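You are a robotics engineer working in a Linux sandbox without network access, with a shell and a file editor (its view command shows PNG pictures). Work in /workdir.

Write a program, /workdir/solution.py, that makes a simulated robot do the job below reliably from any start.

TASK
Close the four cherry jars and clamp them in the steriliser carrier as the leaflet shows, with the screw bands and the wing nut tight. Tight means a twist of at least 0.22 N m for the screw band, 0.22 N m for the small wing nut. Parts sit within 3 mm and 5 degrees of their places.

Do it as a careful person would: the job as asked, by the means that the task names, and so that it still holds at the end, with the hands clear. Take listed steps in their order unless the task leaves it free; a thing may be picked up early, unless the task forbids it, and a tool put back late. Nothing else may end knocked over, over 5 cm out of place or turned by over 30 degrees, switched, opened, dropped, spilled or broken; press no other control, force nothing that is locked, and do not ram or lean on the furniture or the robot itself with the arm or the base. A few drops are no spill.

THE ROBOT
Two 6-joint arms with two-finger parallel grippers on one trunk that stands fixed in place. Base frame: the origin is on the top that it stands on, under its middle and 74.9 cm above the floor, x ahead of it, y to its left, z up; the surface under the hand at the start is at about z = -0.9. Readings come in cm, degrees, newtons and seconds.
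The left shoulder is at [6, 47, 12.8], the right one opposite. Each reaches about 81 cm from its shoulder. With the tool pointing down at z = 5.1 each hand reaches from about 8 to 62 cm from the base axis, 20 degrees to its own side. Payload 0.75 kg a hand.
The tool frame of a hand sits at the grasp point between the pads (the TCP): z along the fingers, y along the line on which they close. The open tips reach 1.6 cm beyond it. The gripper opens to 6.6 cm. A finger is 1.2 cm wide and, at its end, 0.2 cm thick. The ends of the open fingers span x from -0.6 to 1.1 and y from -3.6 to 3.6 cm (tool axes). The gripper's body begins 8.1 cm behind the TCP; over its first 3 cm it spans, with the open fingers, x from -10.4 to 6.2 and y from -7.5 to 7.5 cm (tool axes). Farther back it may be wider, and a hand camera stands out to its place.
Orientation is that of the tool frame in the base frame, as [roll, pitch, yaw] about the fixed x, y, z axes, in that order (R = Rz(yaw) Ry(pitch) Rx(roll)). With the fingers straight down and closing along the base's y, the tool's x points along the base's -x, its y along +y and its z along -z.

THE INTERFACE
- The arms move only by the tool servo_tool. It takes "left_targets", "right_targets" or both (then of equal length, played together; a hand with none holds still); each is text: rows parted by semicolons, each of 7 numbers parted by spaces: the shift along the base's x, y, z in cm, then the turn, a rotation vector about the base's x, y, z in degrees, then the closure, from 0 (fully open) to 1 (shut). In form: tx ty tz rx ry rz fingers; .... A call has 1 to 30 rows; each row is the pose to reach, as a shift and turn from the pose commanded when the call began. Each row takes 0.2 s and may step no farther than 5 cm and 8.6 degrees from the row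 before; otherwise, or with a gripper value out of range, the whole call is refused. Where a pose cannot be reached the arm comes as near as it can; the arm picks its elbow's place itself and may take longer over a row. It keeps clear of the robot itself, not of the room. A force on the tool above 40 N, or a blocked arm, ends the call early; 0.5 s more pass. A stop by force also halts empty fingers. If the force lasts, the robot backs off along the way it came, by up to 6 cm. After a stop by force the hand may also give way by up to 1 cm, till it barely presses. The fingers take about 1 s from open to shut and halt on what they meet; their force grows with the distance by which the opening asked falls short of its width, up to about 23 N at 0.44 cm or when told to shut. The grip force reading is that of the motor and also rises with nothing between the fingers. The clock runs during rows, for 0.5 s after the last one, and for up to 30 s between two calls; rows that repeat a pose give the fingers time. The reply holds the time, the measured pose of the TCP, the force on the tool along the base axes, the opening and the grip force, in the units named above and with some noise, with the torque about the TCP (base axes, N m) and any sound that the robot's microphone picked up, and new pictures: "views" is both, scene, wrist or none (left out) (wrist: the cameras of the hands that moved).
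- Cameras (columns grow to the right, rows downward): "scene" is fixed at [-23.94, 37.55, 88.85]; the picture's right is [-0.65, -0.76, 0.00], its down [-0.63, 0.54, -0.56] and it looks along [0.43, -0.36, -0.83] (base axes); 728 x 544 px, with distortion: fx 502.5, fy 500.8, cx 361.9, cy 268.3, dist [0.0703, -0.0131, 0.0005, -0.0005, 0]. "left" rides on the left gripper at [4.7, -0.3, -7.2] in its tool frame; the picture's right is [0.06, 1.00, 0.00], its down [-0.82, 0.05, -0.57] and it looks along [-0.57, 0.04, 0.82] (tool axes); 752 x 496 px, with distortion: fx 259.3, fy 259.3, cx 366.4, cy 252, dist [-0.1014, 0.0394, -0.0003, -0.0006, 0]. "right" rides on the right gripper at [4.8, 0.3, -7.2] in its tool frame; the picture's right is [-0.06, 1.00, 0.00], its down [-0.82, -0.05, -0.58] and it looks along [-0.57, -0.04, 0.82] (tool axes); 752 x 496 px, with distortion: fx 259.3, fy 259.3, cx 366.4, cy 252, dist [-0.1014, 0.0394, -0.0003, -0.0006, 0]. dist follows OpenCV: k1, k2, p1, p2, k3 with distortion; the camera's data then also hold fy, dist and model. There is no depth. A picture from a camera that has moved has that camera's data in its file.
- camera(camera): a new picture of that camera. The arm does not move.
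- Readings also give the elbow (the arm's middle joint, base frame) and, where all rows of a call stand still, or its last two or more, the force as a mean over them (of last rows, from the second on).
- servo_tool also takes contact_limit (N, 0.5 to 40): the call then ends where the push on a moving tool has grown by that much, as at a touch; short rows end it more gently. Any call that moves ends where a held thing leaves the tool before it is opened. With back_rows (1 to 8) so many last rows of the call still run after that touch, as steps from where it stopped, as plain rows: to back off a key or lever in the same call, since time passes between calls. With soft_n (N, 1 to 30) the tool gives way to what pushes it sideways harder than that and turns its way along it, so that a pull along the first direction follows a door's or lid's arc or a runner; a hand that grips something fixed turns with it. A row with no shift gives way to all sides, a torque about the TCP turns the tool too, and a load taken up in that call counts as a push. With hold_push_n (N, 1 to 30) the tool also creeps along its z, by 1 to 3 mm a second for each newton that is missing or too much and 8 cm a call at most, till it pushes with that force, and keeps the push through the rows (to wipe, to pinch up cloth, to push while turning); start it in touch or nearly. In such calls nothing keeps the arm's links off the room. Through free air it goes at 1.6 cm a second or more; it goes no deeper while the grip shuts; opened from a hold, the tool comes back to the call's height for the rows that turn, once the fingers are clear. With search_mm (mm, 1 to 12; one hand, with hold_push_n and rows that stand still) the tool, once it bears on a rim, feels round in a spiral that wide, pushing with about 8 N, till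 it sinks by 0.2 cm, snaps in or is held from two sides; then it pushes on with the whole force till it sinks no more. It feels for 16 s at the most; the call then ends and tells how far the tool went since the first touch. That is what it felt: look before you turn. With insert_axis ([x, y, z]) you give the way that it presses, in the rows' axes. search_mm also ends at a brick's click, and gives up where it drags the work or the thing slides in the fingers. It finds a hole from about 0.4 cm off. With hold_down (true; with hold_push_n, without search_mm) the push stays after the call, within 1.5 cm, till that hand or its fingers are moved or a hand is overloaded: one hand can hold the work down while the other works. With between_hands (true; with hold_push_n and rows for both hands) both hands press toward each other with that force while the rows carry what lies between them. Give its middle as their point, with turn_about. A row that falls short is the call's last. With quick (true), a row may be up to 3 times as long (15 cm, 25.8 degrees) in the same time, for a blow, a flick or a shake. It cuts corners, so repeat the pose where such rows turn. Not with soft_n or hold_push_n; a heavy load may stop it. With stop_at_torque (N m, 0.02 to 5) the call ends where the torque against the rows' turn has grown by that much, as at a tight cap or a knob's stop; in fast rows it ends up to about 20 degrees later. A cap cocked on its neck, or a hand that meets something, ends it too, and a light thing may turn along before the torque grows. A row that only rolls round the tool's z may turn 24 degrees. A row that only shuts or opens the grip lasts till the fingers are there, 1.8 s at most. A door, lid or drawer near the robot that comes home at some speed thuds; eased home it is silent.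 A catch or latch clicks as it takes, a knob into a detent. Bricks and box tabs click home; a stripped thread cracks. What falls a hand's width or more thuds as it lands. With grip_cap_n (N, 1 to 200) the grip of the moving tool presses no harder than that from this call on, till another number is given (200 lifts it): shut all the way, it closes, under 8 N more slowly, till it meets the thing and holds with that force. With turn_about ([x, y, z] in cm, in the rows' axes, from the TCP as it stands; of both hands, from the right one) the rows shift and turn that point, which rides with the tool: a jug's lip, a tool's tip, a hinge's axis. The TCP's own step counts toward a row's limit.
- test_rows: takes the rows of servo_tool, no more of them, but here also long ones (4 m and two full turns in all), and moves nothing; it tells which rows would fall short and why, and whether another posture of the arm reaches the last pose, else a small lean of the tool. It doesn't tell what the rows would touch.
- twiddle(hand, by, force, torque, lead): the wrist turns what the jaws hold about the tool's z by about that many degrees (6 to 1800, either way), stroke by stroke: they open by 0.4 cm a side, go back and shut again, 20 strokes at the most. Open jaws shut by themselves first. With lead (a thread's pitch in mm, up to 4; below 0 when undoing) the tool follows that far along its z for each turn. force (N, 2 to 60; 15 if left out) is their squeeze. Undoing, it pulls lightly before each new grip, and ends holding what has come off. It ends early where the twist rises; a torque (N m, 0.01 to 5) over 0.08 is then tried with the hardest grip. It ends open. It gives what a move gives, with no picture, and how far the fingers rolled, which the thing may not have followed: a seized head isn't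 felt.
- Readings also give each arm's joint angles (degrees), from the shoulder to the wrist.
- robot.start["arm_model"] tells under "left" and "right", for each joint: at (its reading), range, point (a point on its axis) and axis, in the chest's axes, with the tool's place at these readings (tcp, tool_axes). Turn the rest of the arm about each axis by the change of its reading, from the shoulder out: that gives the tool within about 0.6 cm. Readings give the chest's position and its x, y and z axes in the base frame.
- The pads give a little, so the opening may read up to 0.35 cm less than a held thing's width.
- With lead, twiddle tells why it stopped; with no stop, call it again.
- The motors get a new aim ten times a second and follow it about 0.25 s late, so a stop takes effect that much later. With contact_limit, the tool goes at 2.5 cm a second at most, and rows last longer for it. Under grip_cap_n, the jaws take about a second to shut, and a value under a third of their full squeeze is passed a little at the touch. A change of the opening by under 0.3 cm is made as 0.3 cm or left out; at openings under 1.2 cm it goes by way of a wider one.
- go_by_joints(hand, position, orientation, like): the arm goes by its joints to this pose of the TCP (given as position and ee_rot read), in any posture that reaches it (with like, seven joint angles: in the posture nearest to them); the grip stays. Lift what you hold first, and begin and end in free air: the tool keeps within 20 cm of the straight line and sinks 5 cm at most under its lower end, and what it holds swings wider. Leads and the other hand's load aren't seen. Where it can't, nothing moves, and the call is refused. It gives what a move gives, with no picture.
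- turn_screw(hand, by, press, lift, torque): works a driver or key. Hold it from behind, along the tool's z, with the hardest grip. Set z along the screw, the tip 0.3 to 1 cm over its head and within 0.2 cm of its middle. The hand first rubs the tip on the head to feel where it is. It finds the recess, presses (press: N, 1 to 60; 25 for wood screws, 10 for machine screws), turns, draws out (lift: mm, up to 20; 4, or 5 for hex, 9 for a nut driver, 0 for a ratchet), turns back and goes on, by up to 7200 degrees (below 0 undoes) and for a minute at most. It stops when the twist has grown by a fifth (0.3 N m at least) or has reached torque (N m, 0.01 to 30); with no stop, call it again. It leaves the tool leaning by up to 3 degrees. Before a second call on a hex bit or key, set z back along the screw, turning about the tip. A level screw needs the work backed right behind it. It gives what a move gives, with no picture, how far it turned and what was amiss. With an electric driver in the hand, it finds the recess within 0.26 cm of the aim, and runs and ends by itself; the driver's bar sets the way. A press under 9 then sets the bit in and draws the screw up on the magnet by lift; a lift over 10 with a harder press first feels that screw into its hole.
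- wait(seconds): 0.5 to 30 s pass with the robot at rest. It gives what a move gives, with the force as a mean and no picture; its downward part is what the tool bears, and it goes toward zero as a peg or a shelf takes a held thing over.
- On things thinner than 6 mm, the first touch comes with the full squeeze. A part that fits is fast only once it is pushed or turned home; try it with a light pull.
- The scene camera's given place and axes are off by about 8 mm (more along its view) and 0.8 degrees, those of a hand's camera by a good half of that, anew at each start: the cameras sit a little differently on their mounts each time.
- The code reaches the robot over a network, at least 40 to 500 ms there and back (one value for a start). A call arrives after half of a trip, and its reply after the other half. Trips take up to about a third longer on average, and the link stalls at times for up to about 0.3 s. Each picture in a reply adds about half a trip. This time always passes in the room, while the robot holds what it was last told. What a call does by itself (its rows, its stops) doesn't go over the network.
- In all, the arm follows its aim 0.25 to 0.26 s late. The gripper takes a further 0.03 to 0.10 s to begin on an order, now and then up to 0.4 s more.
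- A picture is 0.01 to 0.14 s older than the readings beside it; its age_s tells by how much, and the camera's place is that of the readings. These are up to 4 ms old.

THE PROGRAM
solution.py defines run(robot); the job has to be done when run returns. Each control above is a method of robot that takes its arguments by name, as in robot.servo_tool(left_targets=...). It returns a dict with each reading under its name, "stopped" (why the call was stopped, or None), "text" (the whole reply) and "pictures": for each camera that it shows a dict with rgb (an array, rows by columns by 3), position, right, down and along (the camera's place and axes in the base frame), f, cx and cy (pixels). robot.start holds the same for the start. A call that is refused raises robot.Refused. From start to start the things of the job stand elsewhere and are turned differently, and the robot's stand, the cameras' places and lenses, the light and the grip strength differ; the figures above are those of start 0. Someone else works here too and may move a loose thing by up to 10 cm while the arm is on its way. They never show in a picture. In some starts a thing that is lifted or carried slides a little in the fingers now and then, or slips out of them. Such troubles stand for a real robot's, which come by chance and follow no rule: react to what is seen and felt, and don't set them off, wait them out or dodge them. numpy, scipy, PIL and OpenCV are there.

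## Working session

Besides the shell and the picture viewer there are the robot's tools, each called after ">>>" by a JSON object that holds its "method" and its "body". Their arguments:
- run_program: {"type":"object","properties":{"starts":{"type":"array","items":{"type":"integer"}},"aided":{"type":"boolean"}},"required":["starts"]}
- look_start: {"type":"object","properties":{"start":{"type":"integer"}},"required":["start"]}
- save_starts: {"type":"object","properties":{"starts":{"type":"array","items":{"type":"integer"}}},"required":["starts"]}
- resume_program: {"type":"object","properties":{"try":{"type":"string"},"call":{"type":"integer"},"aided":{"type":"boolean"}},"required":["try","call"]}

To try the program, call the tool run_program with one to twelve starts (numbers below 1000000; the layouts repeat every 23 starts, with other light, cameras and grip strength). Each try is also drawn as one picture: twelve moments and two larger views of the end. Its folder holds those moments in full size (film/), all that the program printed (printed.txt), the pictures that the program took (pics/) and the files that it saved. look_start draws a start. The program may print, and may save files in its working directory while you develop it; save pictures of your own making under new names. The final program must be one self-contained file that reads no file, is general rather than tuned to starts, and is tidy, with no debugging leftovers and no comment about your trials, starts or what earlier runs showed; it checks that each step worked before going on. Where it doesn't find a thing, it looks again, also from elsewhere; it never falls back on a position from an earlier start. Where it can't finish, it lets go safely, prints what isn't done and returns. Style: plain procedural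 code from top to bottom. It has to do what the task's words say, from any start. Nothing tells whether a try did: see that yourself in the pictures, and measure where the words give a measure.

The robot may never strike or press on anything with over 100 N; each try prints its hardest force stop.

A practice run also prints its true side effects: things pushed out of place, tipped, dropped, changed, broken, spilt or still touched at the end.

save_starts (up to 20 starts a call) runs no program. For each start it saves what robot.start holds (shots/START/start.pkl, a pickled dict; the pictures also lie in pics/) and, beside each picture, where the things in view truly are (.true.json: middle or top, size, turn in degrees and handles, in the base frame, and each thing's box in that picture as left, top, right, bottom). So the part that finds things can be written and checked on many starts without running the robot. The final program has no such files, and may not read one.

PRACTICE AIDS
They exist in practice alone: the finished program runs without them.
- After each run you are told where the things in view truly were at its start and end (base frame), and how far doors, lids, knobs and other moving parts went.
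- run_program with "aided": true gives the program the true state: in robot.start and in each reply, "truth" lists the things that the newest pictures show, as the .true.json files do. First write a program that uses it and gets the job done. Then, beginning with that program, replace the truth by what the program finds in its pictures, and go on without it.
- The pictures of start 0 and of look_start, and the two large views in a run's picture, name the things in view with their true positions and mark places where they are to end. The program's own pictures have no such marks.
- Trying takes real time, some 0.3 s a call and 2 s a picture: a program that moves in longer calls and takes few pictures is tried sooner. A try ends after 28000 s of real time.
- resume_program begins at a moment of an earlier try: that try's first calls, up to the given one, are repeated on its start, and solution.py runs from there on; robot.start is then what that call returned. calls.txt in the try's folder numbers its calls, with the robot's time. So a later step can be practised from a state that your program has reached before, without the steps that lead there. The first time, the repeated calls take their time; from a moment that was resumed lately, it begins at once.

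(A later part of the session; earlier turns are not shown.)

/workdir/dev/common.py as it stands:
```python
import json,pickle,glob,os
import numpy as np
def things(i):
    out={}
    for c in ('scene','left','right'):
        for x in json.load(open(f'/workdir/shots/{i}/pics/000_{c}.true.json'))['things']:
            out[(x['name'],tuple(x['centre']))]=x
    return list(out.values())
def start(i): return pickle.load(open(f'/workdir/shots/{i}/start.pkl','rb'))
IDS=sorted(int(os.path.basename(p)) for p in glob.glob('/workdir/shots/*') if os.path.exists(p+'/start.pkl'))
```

View /workdir/v/a.png

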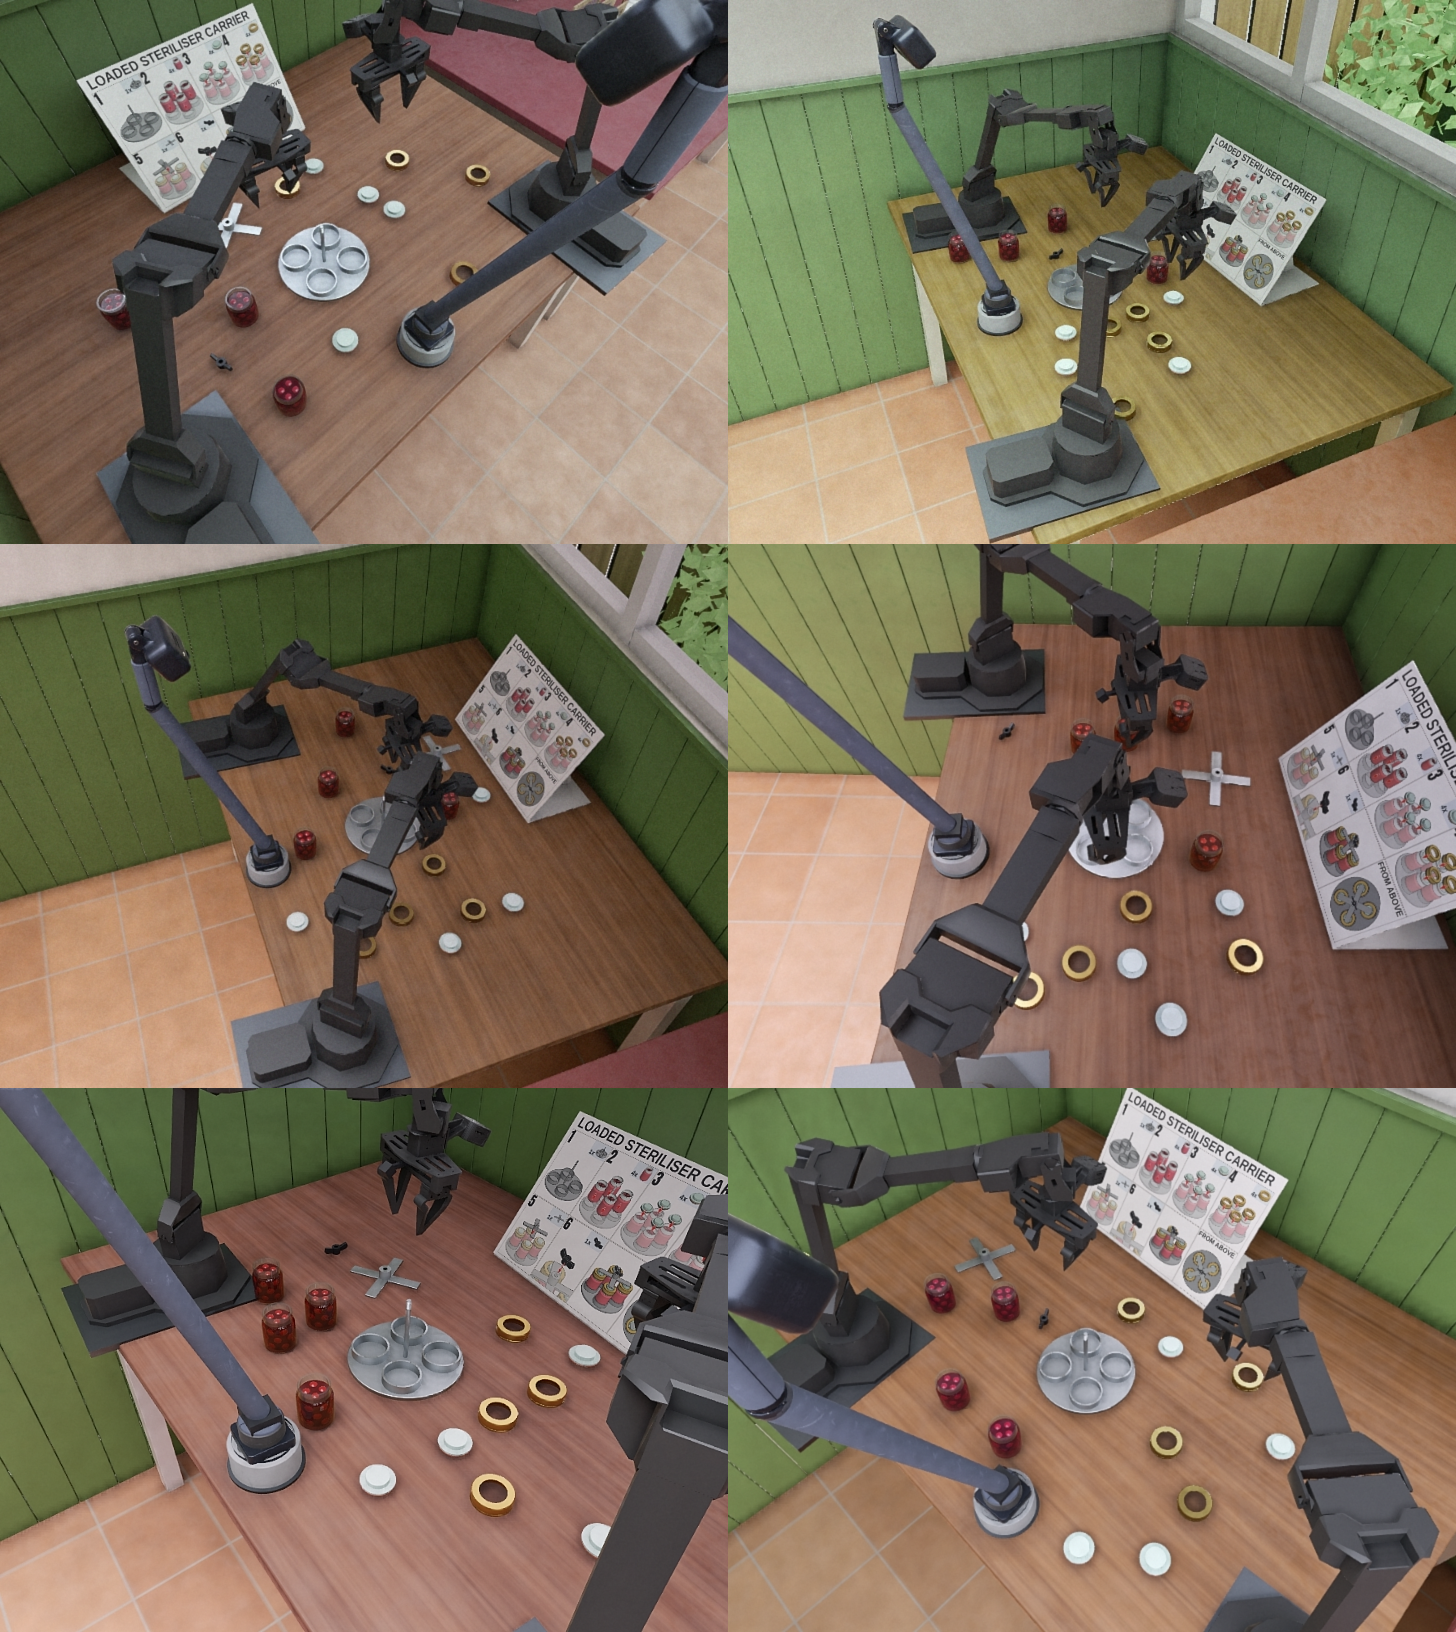

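```bash
cd /workdir/dev; python3 -c "
from common import *
import cv2
im=np.full((900,1300,3),255,np.uint8)
col={'glass stopper':(255,150,0),'hold-down cross':(0,160,0),'screw band':(0,190,230),'small cherry jar':(0,0,255),'small wing nut':(0,0,0),'steriliser carrier':(150,150,150),'leaflet':(255,0,255)}
P=lambda x,y:(int(650-y*10),int(800-x*10))
for g in range(-60,90,10):
    cv2.line(im,P(g,-65),P(g,65),(220,220,220)); cv2.line(im,P(-10,g),P(80,g),(220,220,220))
    cv2.putText(im,str(g),P(g,64),0,.7,(0,0,0)); cv2.putText(im,str(g),P(-9,g),0,.7,(0,0,0))
for i in IDS:
    t=things(i); d=start(i)
    if i>20: print(i,[(x['name'],x['centre']) for x in t],d['left_position'],d['right_position'])
    for x in t:
        cv2.circle(im,P(*x['centre'][:2]),8,col[x['name']],-1)
for p in [(0,0),(6,47),(6,-47)]: cv2.circle(im,P(*p),50,(0,0,0),2)
cv2.imwrite('../v/b.png',np.hstack([cv2.resize(im,(786,544),interpolation=cv2.INTER_AREA),cv2.imread('../shots/21/pics/000_scene.png')]))
print(set((x['name'],tuple(x['size'])) for i in IDS for x in things(i)))
"
```

```text
21 [('small cherry jar', [17.7, 18.8, 2.8]), ('glass stopper', [33.6, -43.7, 0.2]), ('small cherry jar', [16.0, 29.4, 2.8]), ('glass stopper', [27.6, -24.3, 0.2]), ('small cherry jar', [33.0, 13.8, 2.8]), ('glass stopper', [42.2, -31.7, 0.2]), ('small cherry jar', [29.0, 23.5, 2.8]), ('glass stopper', [52.2, -10.5, 0.2]), ('hold-down cross', [48.9, 18.3, 0.3]), ('screw band', [24.3, -40.9, 0.0]), ('screw band', [10.3, -11.7, 0.0]), ('screw band', [51.3, 0.5, 0.0]), ('screw band', [6.7, -29.8, 0.0]), ('small wing nut', [38.7, 38.7, 0.1])] [39.58, 46.86, 26.38] [40.04, -38.86, 27.05]
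22 [('small cherry jar', [42.2, 7.4, 3.1]), ('glass stopper', [45.8, -17.6, 0.4]), ('small cherry jar', [21.6, 30.0, 3.1]), ('glass stopper', [36.9, -12.9, 0.4]), ('small cherry jar', [37.4, 21.5, 3.1]), ('glass stopper', [17.1, -12.6, 0.4]), ('small cherry jar', [36.5, 31.0, 3.1]), ('glass stopper', [28.0, -10.9, 0.4]), ('hold-down cross', [56.2, 29.0, 0.6]), ('screw band', [18.6, -22.4, 0.3]), ('screw band', [2.1, -17.4, 0.3]), ('screw band', [46.1, -4.8, 0.3]), ('screw band', [30.6, -20.3, 0.3]), ('small wing nut', [6.1, 11.8, 0.4]), ('steriliser carrier', [26.9, 5.7, 5.8]), ('leaflet', [64.3, -5.0, 12.7])] [38.28, 16.65, 20.26] [39.3, -23.32, 20.31]
{('glass stopper', (5.0, 5.0, 1.9)), ('hold-down cross', (14.4, 14.4, 2.2)), ('small wing nut', (5.4, 1.8, 1.8)), ('screw band', (5.8, 5.8, 1.6)), ('small cherry jar', (5.6, 5.6, 7.2)), ('leaflet', (42.0, 19.3, 26.5)), ('steriliser carrier', (19.5, 19.5, 12.5))}
```

View /workdir/v/b.png

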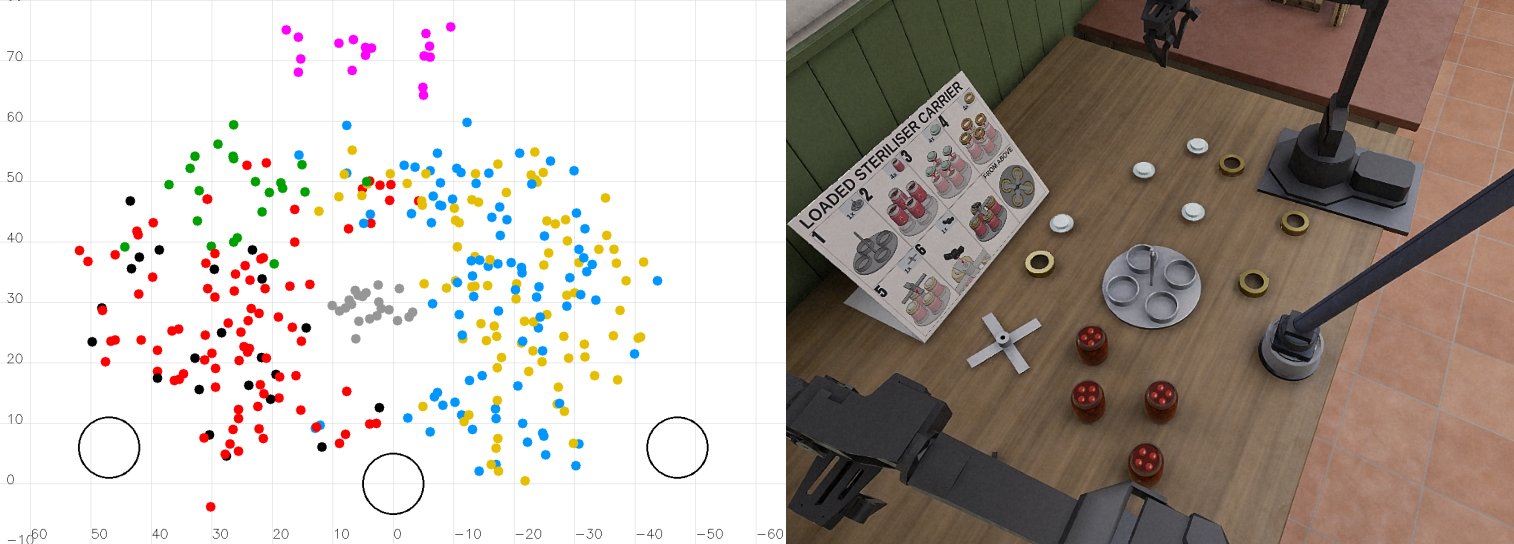

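```bash
cd /workdir/dev; python3 -c "
from common import *
import cv2
im=cv2.imread('../shots/21/pics/000_scene.png')
src=np.float32([[1,222],[176,71],[264,193],[137,341]])
dst=np.float32([[0,0],[1200,0],[1200,850],[0,850]])
cv2.imwrite('../v/a.png',cv2.warpPerspective(im,cv2.getPerspectiveTransform(src,dst),(1200,850),flags=cv2.INTER_CUBIC))
"
```

```text
(no output)
```

View /workdir/v/a.png

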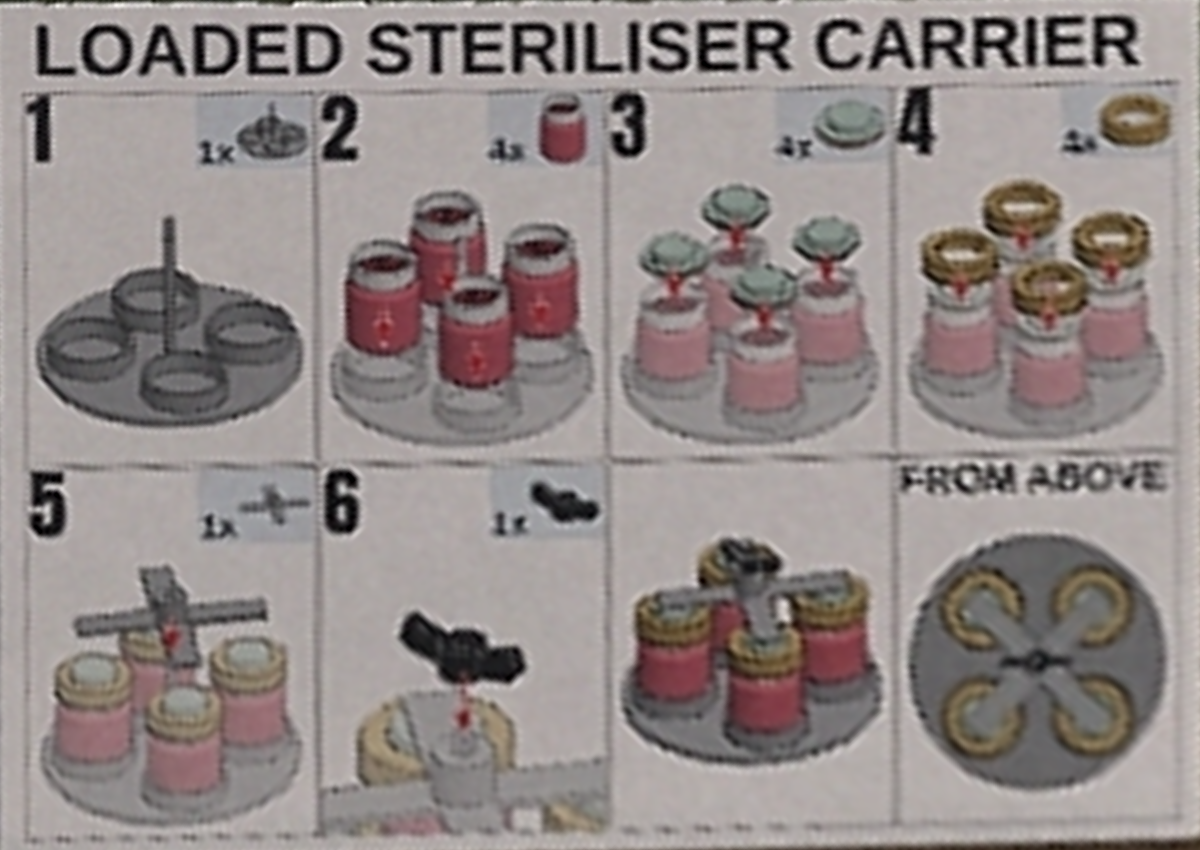

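>>> {"method": "look_start", "body": {"start": 4}}

```text
clock: 0.0
left_position: [32.58, 13.65, 22.83]
left_ee_rot: [179.0, -0.8, 179.7]
left_wrist_force: [-0.7, -0.3, -0.5]
left_wrist_torque: [0.04, 0.01, 0.0]
left_grip_width: 6.6
left_finger_force: 0.0
left_joint angles: [51.5, 14.3, 0.0, 71.1, 0.0, 95.9, 51.1]
left_elbow: [14.22, 36.7, 40.39]
right_position: [41.88, -27.08, 20.45]
right_ee_rot: [-179.4, -1.1, -179.8]
right_wrist_force: [0.0, 0.6, -0.3]
right_wrist_torque: [-0.02, -0.01, -0.04]
right_grip_width: 6.6
right_finger_force: 0.2
right_joint angles: [29.1, 10.8, 0.0, 80.6, 0.0, 89.9, 28.8]
right_elbow: [15.99, -41.41, 41.21]
chest position: [-0.01, -0.01, 12.8]
chest axes: [[1.0, 0.0003, 0.0], [-0.0003, 1.0, 0.0], [0.0, 0.0, 1.0]]
pictures: runs/003_start4/pics/000_scene.png, runs/003_start4/pics/000_right.png, runs/003_start4/pics/000_left.png
```

View /workdir/runs/003_start4/pics/000_scene.png

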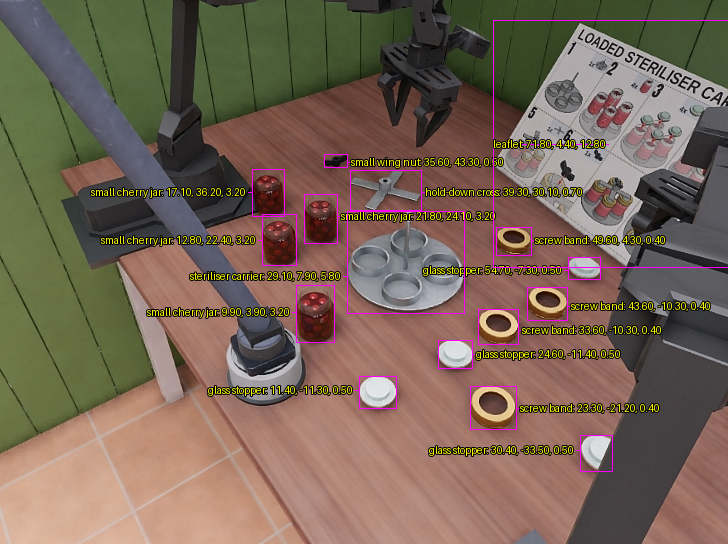

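```bash
cd /workdir/dev; python3 -c "
import cv2
im=cv2.imread('../shots/4/pics/000_scene.png')
cv2.imwrite('../v/a.png',cv2.resize(im[140:440,230:620],None,fx=3.5,fy=3.5,interpolation=cv2.INTER_CUBIC))
"
```

```text
(no output)
```

View /workdir/v/a.png

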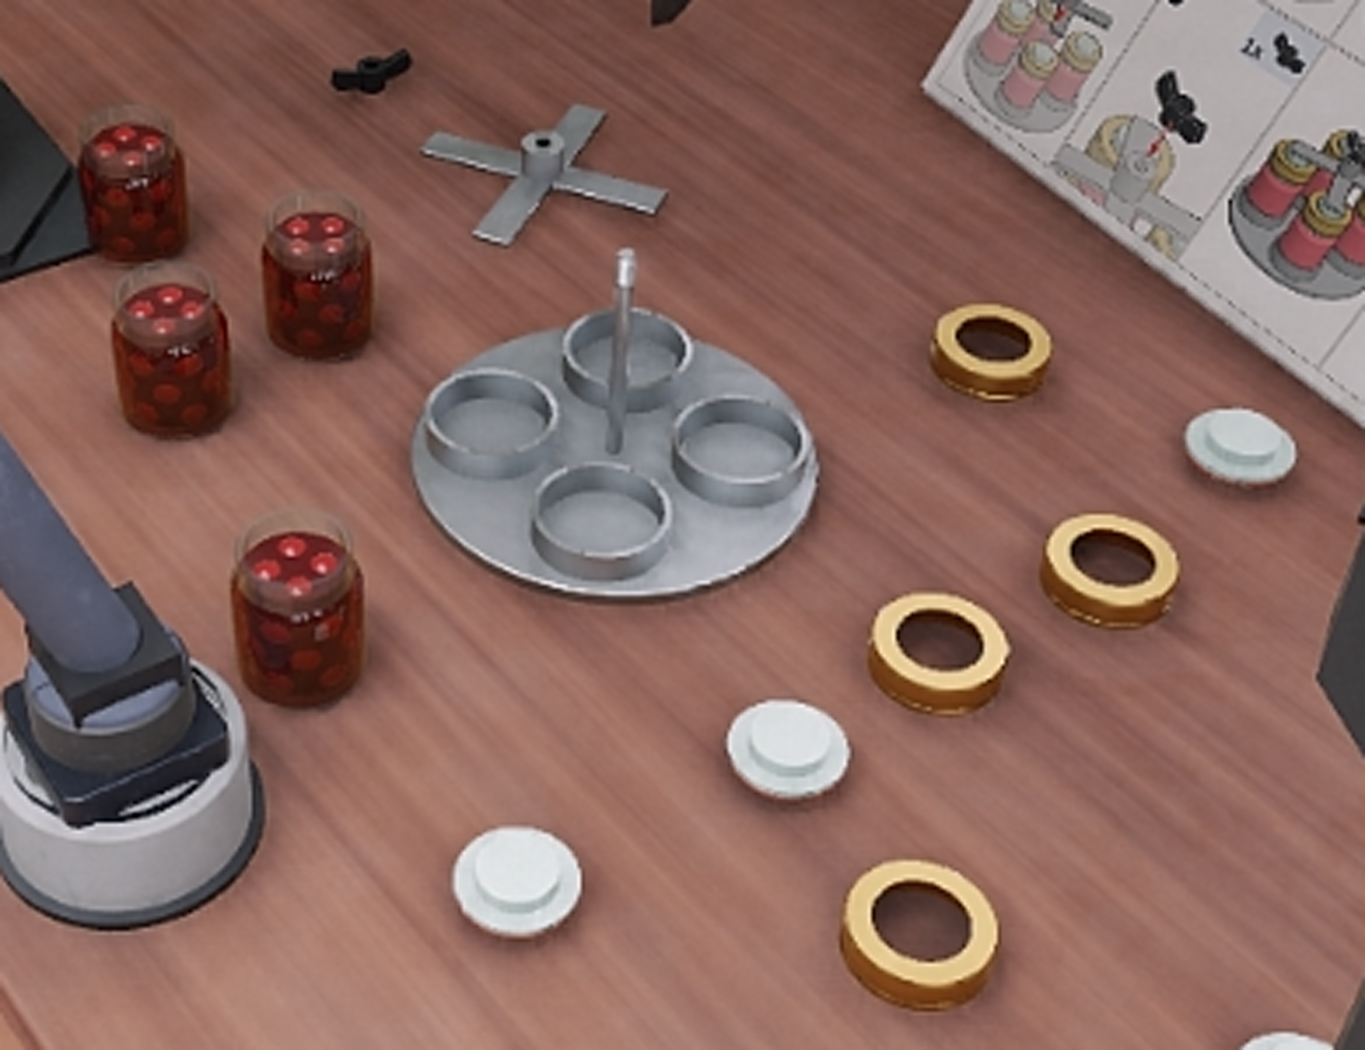

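```bash
cd /workdir; cat > dev/lib0.py <<'E'
import pickle, time
import numpy as np
from scipy.spatial.transform import Rotation as Rot
LOG=[]
S={}
SH={'left':np.array([6,47.]),'right':np.array([6,-47.])}
def note(r,tag=''):
    S['r']=r
    d={k:v for k,v in r.items() if k!='pictures'}
    d['pictures']={c:dict(p) for c,p in r.get('pictures',{}).items()}
    d['tag']=tag
    LOG.append(d)
    return r
def dump(name='log.pkl'):
    pickle.dump(LOG,open(name,'wb'))
def pose(h,r=None):
    r=r or S['r']
    return np.array(r[h+'_position'],float),Rot.from_euler('xyz',r[h+'_ee_rot'],degrees=True).as_matrix()
def down(yaw,pitch=0,roll=0):
    return Rot.from_euler('ZYX',[yaw,pitch,roll],degrees=True).as_matrix()@np.diag([-1.,1,-1])
def heading(R): return np.degrees(np.arctan2(-R[0,1],R[1,1]))
def azim(h,p): return np.degrees(np.arctan2(p[1]-SH[h][1],p[0]-SH[h][0]))
def wrap(a): return (a+180)%360-180
def init(robot):
    S['robot']=robot; note(robot.start,'start')
    for h in SH:
        p,R=pose(h)
        S[h]={'p':p+[0,0,0.],'R':down(0) if robot.start['clock']==0 else R,'g':0.}
def send(h,poses,tag='',**kw):
    c=S[h]
    for i in range(0,len(poses),30):
        part=poses[i:i+30]
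        rows=';'.join(' '.join('%.3f'%v for v in [*(p-c['p']),*Rot.from_matrix(R@c['R'].T).as_rotvec(degrees=True),g]) for p,R,g in part)
        k=dict(kw)
        if i+30<len(poses): k.pop('views',None)
        r=S['robot'].servo_tool(**{h+'_targets':rows},**k)
        c['p'],c['R'],c['g']=part[-1]
        r['cmd']=(h,c['p'].copy(),c['R'].copy(),c['g'])
        note(r,tag)
        if r['stopped']: print('STOPPED',tag,r['stopped']); break
    return r
def move(h,p=None,R=None,g=None,step=3.,astep=8.,hold=1,tag='',**kw):
    c=S[h]
    p=c['p'] if p is None else np.array(p,float); R=c['R'] if R is None else R; g=c['g'] if g is None else g
    y0=heading(c['R']); y1=heading(R)
    y0u=azim(h,c['p'])+wrap(y0-azim(h,c['p'])); y1u=azim(h,p)+wrap(y1-azim(h,p))
    T0=down(y0).T@c['R']; T1=down(y1).T@R
    dv=Rot.from_matrix(T0.T@T1).as_rotvec()
    n=int(max(1,np.ceil(np.linalg.norm(p-c['p'])/step),np.ceil((abs(y1u-y0u)+np.degrees(np.linalg.norm(dv)))/astep)))
    poses=[(c['p']+(p-c['p'])*t,down(y0u+(y1u-y0u)*t)@T0@Rot.from_rotvec(dv*t).as_matrix(),g) for t in np.arange(1,n+1)/n]
    while len(poses)>20 and abs(y1u-y0u)>160:
        send(h,poses[:15],tag+'_via'); poses=poses[15:]
    return send(h,poses+[poses[-1]]*hold,tag,**kw)
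def show(h,tag=''):
    r=S['r'];p,R=pose(h);c=S[h]
    print('%s t=%.1f p=%s err=%s rerr=%s F=%s T=%s w=%.2f gf=%.1f %s'%(tag,r['clock'],p,(p-c['p']).round(2),Rot.from_matrix(R@c['R'].T).as_rotvec(degrees=True).round(1),r[h+'_wrist_force'],r[h+'_wrist_torque'],r[h+'_grip_width'],r[h+'_finger_force'],r['stopped'] or ''))
def truth(name,r=None):
    return [t for t in (r or S['r'])['truth'] if name in t['name']]
E
cat > dev/e1.py <<'E'
def run(robot):
    init(robot)
    print(type(robot.start['truth']), str(robot.start['truth'])[:600])
    C=np.array([27.3,3.9])
    rng=np.random.default_rng(0)
    t0=time.time()
    try:
        move('right',[28,-36,27],down(0)); show('right')
        for h,s in (('left',1),('right',-1)):
            az=azim(h,C)
            for rel in (-150,-110,-70,-35,0,35,70,110,150):
                y=az+rel
                d=np.array([np.cos(np.radians(y)),np.sin(np.radians(y))])
                move(h,[*(C-d*rng.uniform(3,9)),rng.uniform(16,22)],down(y,rng.uniform(-5,15),rng.uniform(-8,8)),views='wrist',tag='car'); show(h,'car')
            for g in (0.25,0.5,0.75,1,0):
                move(h,[*(C-[6,0]),17],down(0),g,hold=5,views='wrist',tag='fing'); show(h,'fing')
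            for (x,y) in ((45,0),(48,20),(40,40),(25,42),(28,25),(15,25),(14,14),(32,12)):
                p=np.array([x,y*s,rng.uniform(18,26)])
                yy=np.degrees(np.arctan2(C[1]-p[1],C[0]-p[0]))
                if abs(wrap(yy-azim(h,p)))>160: yy+=40
                move(h,p,down(yy,rng.uniform(0,10)),views='wrist',tag='ws'); show(h,'ws')
            r=move(h,[28,38*s,27],down(0),views='both',tag='park'); show(h)
        print(r['text'])
        r=note(robot.camera(camera='left'),'cam'); print(r.keys()); print(r['text'])
        r=robot.test_rows(left_targets='0 -80 0 0 0 0 0'); print(r.keys()); print(r['text'])
    finally:
        print('real',time.time()-t0)
        dump()
E
cat dev/lib0.py dev/e1.py > solution.py
```

```text
(no output)
```

>>> {"method": "run_program", "body": {"starts": [0], "aided": true}}

```text
start 0: the program ran to its end; ended at 126 s after 53 calls; force stops 0; side effects: none; picture: runs/004_start0/film.png
truly, at the start (base frame, cm): small cherry jar middle [27.0, 24.0, 2.7], turned -29.0 degrees; glass stopper middle [9.7, 12.1, 0.0], turned 5.0 degrees; small cherry jar middle [41.2, 42.2, 2.7], turned 117.0 degrees; glass stopper middle [51.5, -11.2, 0.0], turned 162.0 degrees; small cherry jar middle [47.1, 30.8, 2.7], turned 66.0 degrees; glass stopper middle [36.0, -15.7, 0.0], turned -10.0 degrees; small cherry jar middle [6.6, 27.0, 2.7], turned -125.0 degrees; glass stopper middle [28.6, -17.4, 0.0], turned -96.0 degrees; hold-down cross middle [48.3, 14.6, 0.2], turned -48.0 degrees; screw band middle [24.1, -40.5, -0.1], turned -132.0 degrees; screw band middle [5.9, -17.0, -0.1], turned -101.0 degrees; screw band middle [49.7, -2.3, -0.1], turned 10.0 degrees; screw band middle [40.2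, -28.8, -0.1], turned -85.0 degrees; small wing nut middle [20.8, 32.8, 0.0], turned 16.0 degrees; steriliser carrier middle [27.3, 3.9, 5.3], turned -87.0 degrees; leaflet middle [72.1, 3.6, 12.3], turned -85.0 degrees
truly, at the end (base frame, cm): small cherry jar middle [27.0, 24.0, 2.7], turned -29.0 degrees; glass stopper middle [9.7, 12.1, 0.0], turned 5.0 degrees; small cherry jar middle [41.2, 42.2, 2.7], turned 117.0 degrees; glass stopper middle [51.5, -11.2, 0.0], turned 162.0 degrees; small cherry jar middle [47.1, 30.8, 2.7], turned 66.0 degrees; glass stopper middle [36.0, -15.7, 0.0], turned -10.0 degrees; small cherry jar middle [6.6, 27.0, 2.7], turned -125.0 degrees; glass stopper middle [28.6, -17.4, 0.0], turned -96.0 degrees; hold-down cross middle [48.3, 14.6, 0.2], turned -48.0 degrees; screw band middle [24.1, -40.5, -0.1], turned -132.0 degrees; screw band middle [5.9, -17.0, -0.1], turned -101.0 degrees; screw band middle [49.7, -2.3, -0.1], turned 10.0 degrees; screw band middle [40.2, -28.8, -0.1], turned -85.0 degrees; small wing nut middle [20.8, 32.8, 0.0], turned 16.0 degrees
0.04] w=0.00 gf=18.5 
fing t=100.3 p=[21.69 -5.58 18.51] err=[ 0.39 -9.48  1.51] rerr=[-1.1 -0.9 16.3] F=[2.3, 4.1, 0.2] T=[0.03, -0.01, 0.04] w=6.60 gf=0.2 
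ws t=106.3 p=[44.94 -9.35 20.66] err=[-0.06 -9.35  1.74] rerr=[-3.   3.4 16.2] F=[-2.8, -3.5, -1.0] T=[-0.01, 0.09, -0.02] w=6.60 gf=0.0 
ws t=108.8 p=[ 48.76 -29.46  26.49] err=[ 0.76 -9.46  1.07] rerr=[-1.5  5.6 16.2] F=[6.2, 3.2, 2.3] T=[0.02, -0.02, 0.09] w=6.60 gf=0.1 
ws t=111.2 p=[ 40.51 -49.21  20.11] err=[ 0.51 -9.21  1.99] rerr=[ 0.9  4.6 16.2] F=[5.2, 0.5, 1.8] T=[0.0, 0.0, -0.05] w=6.60 gf=0.1 
ws t=113.2 p=[ 25.7  -51.65  28.38] err=[ 0.7  -9.65  2.53] rerr=[ 2.   3.8 16.3] F=[3.5, -0.3, 3.2] T=[-0.01, -0.01, 0.02] w=6.60 gf=0.1 
ws t=115.5 p=[ 28.04 -34.66  21.35] err=[ 0.04 -9.66  2.16] rerr=[ 0.8  4.5 15.7] F=[-3.5, -2.8, -3.5] T=[-0.03, 0.01, 0.09] w=6.60 gf=0.1 
ws t=117.3 p=[ 15.32 -34.66  27.29] err=[ 0.32 -9.66  2.17] rerr=[ 1.8  2.7 15.9] F=[0.1, -0.1, -2.5] T=[0.05, 0.0, 0.05] w=6.60 gf=0.0 
ws t=118.9 p=[ 14.29 -23.69  23.79] err=[ 0.29 -9.69  1.95] rerr=[ 0.8  0.6 16.2] F=[-0.7, -4.3, -3.6] T=[-0.07, 0.11, 0.06] w=6.60 gf=0.0 
ws t=121.3 p=[ 32.   -21.48  26.59] err=[ 0.   -9.48  2.17] rerr=[-0.2  4.4 15.7] F=[-4.2, -3.7, -3.4] T=[0.09, -0.01, -0.03] w=6.60 gf=0.1 
 t=125.2 p=[ 28.47 -47.51  29.39] err=[ 0.47 -9.51  2.39] rerr=[ 0.6 -0.7 16.9] F=[4.3, -0.1, 3.4] T=[0.02, 0.05, 0.04] w=6.60 gf=0.0 
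clock: 125.2
left_position: [23.32, 39.89, 27.12]
left_ee_rot: [175.9, 4.1, -135.3]
left_wrist_force: [1.9, -2.5, 2.5]
left_wrist_torque: [-0.11, -0.03, -0.11]
left_grip_width: 6.6
left_finger_force: 0.1
left_joint angles: [27.7, -30.2, 0.0, 110.1, -5.2, 102.8, 71.5]
left_elbow: [-2.8, 51.62, 41.68]
right_position: [28.47, -47.51, 29.39]
right_ee_rot: [179.5, 0.8, -163.1]
right_wrist_force: [4.3, -0.1, 3.4]
right_wrist_torque: [0.02, 0.05, 0.04]
right_grip_width: 6.6
right_finger_force: 0.0
right_joint angles: [-1.9, -24.4, 0.0, 101.3, 0.7, 102.5, -18.8]
right_elbow: [-0.9, -46.8, 42.59]
right joints allow a turn about the tool's z of: [190.0, -150.0]
chest position: [-0.0, 0.0, 12.8]
chest axes: [[1.0, 0.0, 0.0], [0.0, 1.0, 0.0], [0.0, 0.0, 1.0]]
dict_keys(['stopped', 'text', 'taken', 'truth', 'pictures'])
taken
dict_keys(['stopped', 'text', 'left hand would fall short', 'truth', 'pictures'])
left hand would fall short: row 1 (row 1: joint 5 at its end (1 is at the shoulder); short by 41.8 cm and 0.0 degrees; no clear posture reaches the last pose from here)
real 124.38136601448059
```

```bash
cd /workdir; ls runs/004_start0 runs/004_start0/pics | head -30; cut -c1-200 runs/004_start0/printed.txt | head -48; head -c 1500 runs/004_start0/calls.txt
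```

```text
runs/004_start0:
calls.txt
film
film.png
log.pkl
pics
printed.txt
solution.py

runs/004_start0/pics:
000_left.json
000_left.png
000_right.json
000_right.png
000_scene.json
000_scene.png
004_left.json
004_left.png
005_left.json
005_left.png
006_left.json
006_left.png
008_left.json
008_left.png
009_left.json
009_left.png
010_left.json
010_left.png
012_left.json
012_left.png
<class 'list'> [{'name': 'small cherry jar', 'centre': [27.0, 24.0, 2.7], 'size': [5.6, 5.6, 7.2], 'yaw': -29.0, 'tilt': 0, 'foot_top_z': [-0.9, 6.3]}, {'name': 'glass stopper', 'centre': [9.7, 12.1, 
 t=2.2 p=[ 28.02 -35.69  27.25] err=[0.02 0.31 0.25] rerr=[-0.3  0.7  0.2] F=[2.7, 1.8, 2.5] T=[0.01, -0.03, -0.04] w=6.60 gf=0.1 
car t=8.0 p=[33.18  2.4  18.04] err=[0.2  2.29 0.42] rerr=[-0.2 -0.5 46. ] F=[-2.7, 5.1, 0.0] T=[-0.07, -0.02, 0.08] w=6.60 gf=0.0 
car t=10.4 p=[35.14  6.65 21.12] err=[ 0.01  1.89 -0.36] rerr=[-8.6  7.3 43. ] F=[5.8, -7.8, 2.6] T=[0.0, 0.07, -0.07] w=6.60 gf=0.0 
car t=12.6 p=[31.71 10.73 22.26] err=[0.08 2.3  0.65] rerr=[ -6.7 -10.3  42.8] F=[-4.2, 6.5, -3.2] T=[-0.06, -0.04, -0.07] w=6.60 gf=0.0 
car t=14.5 p=[28.64 13.95 16.48] err=[0.11 2.   0.28] rerr=[ -0.8 -11.6  43.1] F=[4.0, -6.5, 1.2] T=[0.1, 0.03, -0.05] w=6.60 gf=0.0 
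car t=16.5 p=[23.93 13.25 19.59] err=[0.25 2.02 0.34] rerr=[ 0.6 -6.1 44.7] F=[3.1, -5.3, 1.2] T=[-0.01, 0.03, -0.07] w=6.60 gf=0.0 
car t=18.5 p=[24.52  7.94 17.3 ] err=[0.   2.52 0.55] rerr=[  7.8 -10.9  43.1] F=[-2.6, 6.6, -2.5] T=[-0.02, -0.04, -0.1] w=6.60 gf=0.0 
car t=20.5 p=[20.85  5.63 19.03] err=[0.2  2.46 0.73] rerr=[18.1 -8.8 40.9] F=[-3.4, 8.6, -3.7] T=[-0.06, -0.06, -0.06] w=6.60 gf=0.1 
car t=22.8 p=[22.73  1.16 20.38] err=[0.34 2.4  0.48] rerr=[11.9  6.1 43.4] F=[-2.4, 8.2, -3.0] T=[0.01, 0.05, -0.1] w=6.60 gf=0.1 
car t=24.2 p=[25.02  1.35 20.11] err=[-2.03  1.25 -0.22] rerr=[ 4.8  9.9 22.2] F=[4.6, -6.5, 2.9] T=[0.03, 0.03, -0.08] w=6.60 gf=0.2 
fing t=28.2 p=[19.4   5.38 16.72] err=[-1.9   1.48 -0.28] rerr=[ 9.4 -3.5 23.9] F=[1.6, -6.6, 1.1] T=[-0.12, 0.04, 0.07] w=5.02 gf=0.1 
fing t=30.7 p=[19.4   5.39 16.71] err=[-1.9   1.49 -0.29] rerr=[ 9.4 -3.5 23.9] F=[1.8, -8.0, -0.2] T=[-0.01, 0.0, 0.1] w=3.30 gf=0.0 
fing t=32.7 p=[19.4   5.39 16.71] err=[-1.9   1.49 -0.29] rerr=[ 9.4 -3.5 23.8] F=[2.8, -6.8, 0.4] T=[-0.04, -0.01, 0.07] w=1.72 gf=0.1 
fing t=34.7 p=[19.4   5.4  16.71] err=[-1.9   1.5  -0.29] rerr=[ 9.4 -3.5 23.8] F=[2.1, -7.8, 1.6] T=[0.02, -0.01, 0.1] w=0.00 gf=18.0 
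fing t=37.4 p=[19.39  5.4  16.7 ] err=[-1.91  1.5  -0.3 ] rerr=[ 9.5 -3.5 23.5] F=[0.5, -4.5, -0.3] T=[-0.08, -0.03, 0.12] w=6.60 gf=0.1 
ws t=43.4 p=[40.25  2.04 20.51] err=[-4.75  2.04 -1.38] rerr=[-8.6  5.8 44.8] F=[0.7, -0.9, -0.9] T=[0.07, 0.0, 0.06] w=6.60 gf=0.0 
ws t=45.8 p=[43.65 21.83 24.49] err=[-4.35  1.83 -0.98] rerr=[-5.8 -1.5 44.8] F=[7.2, -4.0, 2.2] T=[0.07, 0.01, -0.05] w=6.60 gf=0.0 
ws t=48.2 p=[35.55 42.34 22.68] err=[-4.45  2.34  0.11] rerr=[-4.5 -5.2 45.1] F=[4.5, -0.7, 2.1] T=[-0.01, -0.07, -0.08] w=6.60 gf=0.0 
ws t=50.3 p=[20.47 44.34 23.03] err=[-4.53  2.34  0.28] rerr=[-2.1 -7.2 44.9] F=[2.6, 0.0, 1.7] T=[-0.05, -0.07, -0.08] w=6.60 gf=0.0 
ws t=52.3 p=[23.16 27.73 20.94] err=[-4.84  2.73 -0.19] rerr=[ -2.  -11.2  44.1] F=[-2.1, 3.4, -1.9] T=[-0.01, 0.08, -0.1] w=6.60 gf=0.0 
ws t=54.2 p=[10.52 27.21 20.03] err=[-4.48  2.21  0.21] rerr=[  3.4 -10.1  44.7] F=[0.9, -3.5, 1.7] T=[0.08, 0.0, -0.07] w=6.60 gf=0.1 
ws t=55.9 p=[ 9.55 16.81 18.44] err=[-4.45  2.81 -0.23] rerr=[ 8.5 -9.2 43.9] F=[-1.2, 4.8, -1.9] T=[0.0, -0.03, -0.05] w=6.60 gf=0.0 
ws t=59.1 p=[27.   14.54 23.88] err=[-5.    2.54 -0.42] rerr=[-4.3 -4.5 45.7] F=[-3.3, 4.1, -3.5] T=[-0.01, -0.08, 0.07] w=6.60 gf=0.1 
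 t=63.3 p=[23.33 39.88 27.13] err=[-4.67  1.88  0.13] rerr=[ 5.5 -2.3 44.8] F=[2.8, -1.2, 2.7] T=[-0.06, -0.04, -0.12] w=6.60 gf=0.0 
car t=66.8 p=[26.6  2.7 18. ] err=[ 0.35 -9.39  1.65] rerr=[-1.2 -0.3 16.4] F=[-2.2, -5.3, -1.5] T=[0.03, -0.04, 0.02] w=6.60 gf=0.1 
car t=69.0 p=[23.73 -1.54 21.78] err=[ 0.62 -9.31  1.  ] rerr=[-1.1  0.9 15.7] F=[3.8, 8.7, 1.5] T=[0.02, 0.04, -0.05] w=6.60 gf=0.0 
car t=71.2 p=[22.18 -5.21 18.62] err=[ 0.3  -9.37  1.43] rerr=[-2.2 -1.1 16.1] F=[1.6, 8.7, 2.6] T=[-0.05, -0.01, -0.11] w=6.60 gf=0.0 
car t=73.2 p=[23.46 -7.97 21.51] err=[ 0.21 -9.31  1.48] rerr=[ 0.6 -1.9 15.8] F=[1.6, 4.4, -0.1] T=[0.06, -0.08, -0.05] w=6.60 gf=0.1 
car t=75.2 p=[ 25.25 -10.52  18.69] err=[-0.05 -9.63  2.06] rerr=[ 3.3  2.  15.5] F=[-3.2, -5.6, -2.3] T=[0.07, 0.02, -0.06] w=6.60 gf=0.0 
car t=77.3 p=[ 28.63 -10.89  22.96] err=[ 0.13 -9.28  1.23] rerr=[-0.9  3.8 16.1] F=[-0.5, -0.7, -3.7] T=[0.08, -0.03, -0.07] w=6.60 gf=0.1 
car t=79.3 p=[ 32.62 -10.28  23.92] err=[ 0.38 -9.62  1.95] rerr=[-3.2  5.1 15.3] F=[-1.1, -3.0, -1.6] T=[-0.01, 0.07, -0.07] w=6.60 gf=0.0 
car t=81.5 p=[34.88 -6.08 20.79] err=[ 0.04 -9.62  1.81] rerr=[-3.2  4.  15.8] F=[-6.2, -9.8, -4.6] T=[0.07, -0.09, -0.07] w=6.60 gf=0.1 
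car t=83.6 p=[32.   -2.12 21.28] err=[ 0.33 -9.35  0.87] rerr=[-6.6  2.5 15.4] F=[3.9, 8.4, 2.3] T=[-0.05, 0.03, -0.07] w=6.60 gf=0.0 
fing t=91.6 p=[21.72 -5.47 18.53] err=[ 0.42 -9.37  1.53] rerr=[-1.1 -0.9 16.3] F=[3.5, 7.4, 1.4] T=[0.01, 0.05, 0.05] w=5.02 gf=0.0 
fing t=93.6 p=[21.71 -5.5  18.53] err=[ 0.41 -9.4   1.53] rerr=[-1.2 -0.9 16.3] F=[1.9, 4.4, 0.8] T=[0.08, 0.0, 0.03] w=3.30 gf=0.1 
fing t=95.6 p=[21.66 -5.54 18.51] err=[ 0.36 -9.44  1.51] rerr=[-1.  -0.9 16.3] F=[1.2, 4.0, 0.3] T=[0.05, 0.01, 0.02] w=1.72 gf=0.0 
fing t=97.7 p=[21.65 -5.57 18.51] err=[ 0.35 -9.47  1.51] rerr=[-1.  -0.8 16.3] F=[1.5, 4.4, 0.8] T=[0.06, -0.01, 0.04] w=0.00 gf=18.5 
fing t=100.3 p=[21.69 -5.58 18.51] err=[ 0.39 -9.48  1.51] rerr=[-1.1 -0.9 16.3] F=[2.3, 4.1, 0.2] T=[0.03, -0.01, 0.04] w=6.60 gf=0.2 
ws t=106.3 p=[44.94 -9.35 20.66] err=[-0.06 -9.35  1.74] rerr=[-3.   3.4 16.2] F=[-2.8, -3.5, -1.0] T=[-0.01, 0.09, -0.02] w=6.60 gf=0.0 
ws t=108.8 p=[ 48.76 -29.46  26.49] err=[ 0.76 -9.46  1.07] rerr=[-1.5  5.6 16.2] F=[6.2, 3.2, 2.3] T=[0.02, -0.02, 0.09] w=6.60 gf=0.1 
ws t=111.2 p=[ 40.51 -49.21  20.11] err=[ 0.51 -9.21  1.99] rerr=[ 0.9  4.6 16.2] F=[5.2, 0.5, 1.8] T=[0.0, 0.0, -0.05] w=6.60 gf=0.1 
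ws t=113.2 p=[ 25.7  -51.65  28.38] err=[ 0.7  -9.65  2.53] rerr=[ 2.   3.8 16.3] F=[3.5, -0.3, 3.2] T=[-0.01, -0.01, 0.02] w=6.60 gf=0.1 
ws t=115.5 p=[ 28.04 -34.66  21.35] err=[ 0.04 -9.66  2.16] rerr=[ 0.8  4.5 15.7] F=[-3.5, -2.8, -3.5] T=[-0.03, 0.01, 0.09] w=6.60 gf=0.1 
ws t=117.3 p=[ 15.32 -34.66  27.29] err=[ 0.32 -9.66  2.17] rerr=[ 1.8  2.7 15.9] F=[0.1, -0.1, -2.5] T=[0.05, 0.0, 0.05] w=6.60 gf=0.0 
ws t=118.9 p=[ 14.29 -23.69  23.79] err=[ 0.29 -9.69  1.95] rerr=[ 0.8  0.6 16.2] F=[-0.7, -4.3, -3.6] T=[-0.07, 0.11, 0.06] w=6.60 gf=0.0 
ws t=121.3 p=[ 32.   -21.48  26.59] err=[ 0.   -9.48  2.17] rerr=[-0.2  4.4 15.7] F=[-4.2, -3.7, -3.4] T=[0.09, -0.01, -0.03] w=6.60 gf=0.1 
 t=125.2 p=[ 28.47 -47.51  29.39] err=[ 0.47 -9.51  2.39] rerr=[ 0.6 -0.7 16.9] F=[4.3, -0.1, 3.4] T=[0.02, 0.05, 0.04] w=6.60 gf=0.0 
1 2.2 s servo_tool
2 5.8 s servo_tool
3 8.0 s servo_tool
4 10.4 s servo_tool
5 12.6 s servo_tool
6 14.5 s servo_tool
7 16.5 s servo_tool
8 18.5 s servo_tool
9 20.5 s servo_tool
10 22.8 s servo_tool
11 24.2 s servo_tool
12 28.2 s servo_tool
13 30.7 s servo_tool
14 32.7 s servo_tool
15 34.7 s servo_tool
16 37.4 s servo_tool
17 41.0 s servo_tool
18 43.4 s servo_tool
19 45.8 s servo_tool
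20 48.2 s servo_tool
21 50.3 s servo_tool
22 52.3 s servo_tool
23 54.2 s servo_tool
24 55.9 s servo_tool
25 59.1 s servo_tool
26 63.3 s servo_tool
27 66.8 s servo_tool
28 69.0 s servo_tool
29 71.2 s servo_tool
30 73.2 s servo_tool
31 75.2 s servo_tool
32 77.3 s servo_tool
33 79.3 s servo_tool
34 81.5 s servo_tool
35 83.6 s servo_tool
36 87.2 s servo_tool
37 91.6 s servo_tool
38 93.6 s servo_tool
39 95.6 s servo_tool
40 97.7 s servo_tool
41 100.3 s servo_tool
42 104.1 s servo_tool
43 106.3 s servo_tool
44 108.8 s servo_tool
45 111.2 s servo_tool
46 113.2 s servo_tool
47 115.5 s servo_tool
48 117.3 s servo_tool
49 118.9 s servo_tool
50 121.3 s servo_tool
51 125.2 s servo_tool
52 125.3 s camera
53 125.5 s test_rows
```

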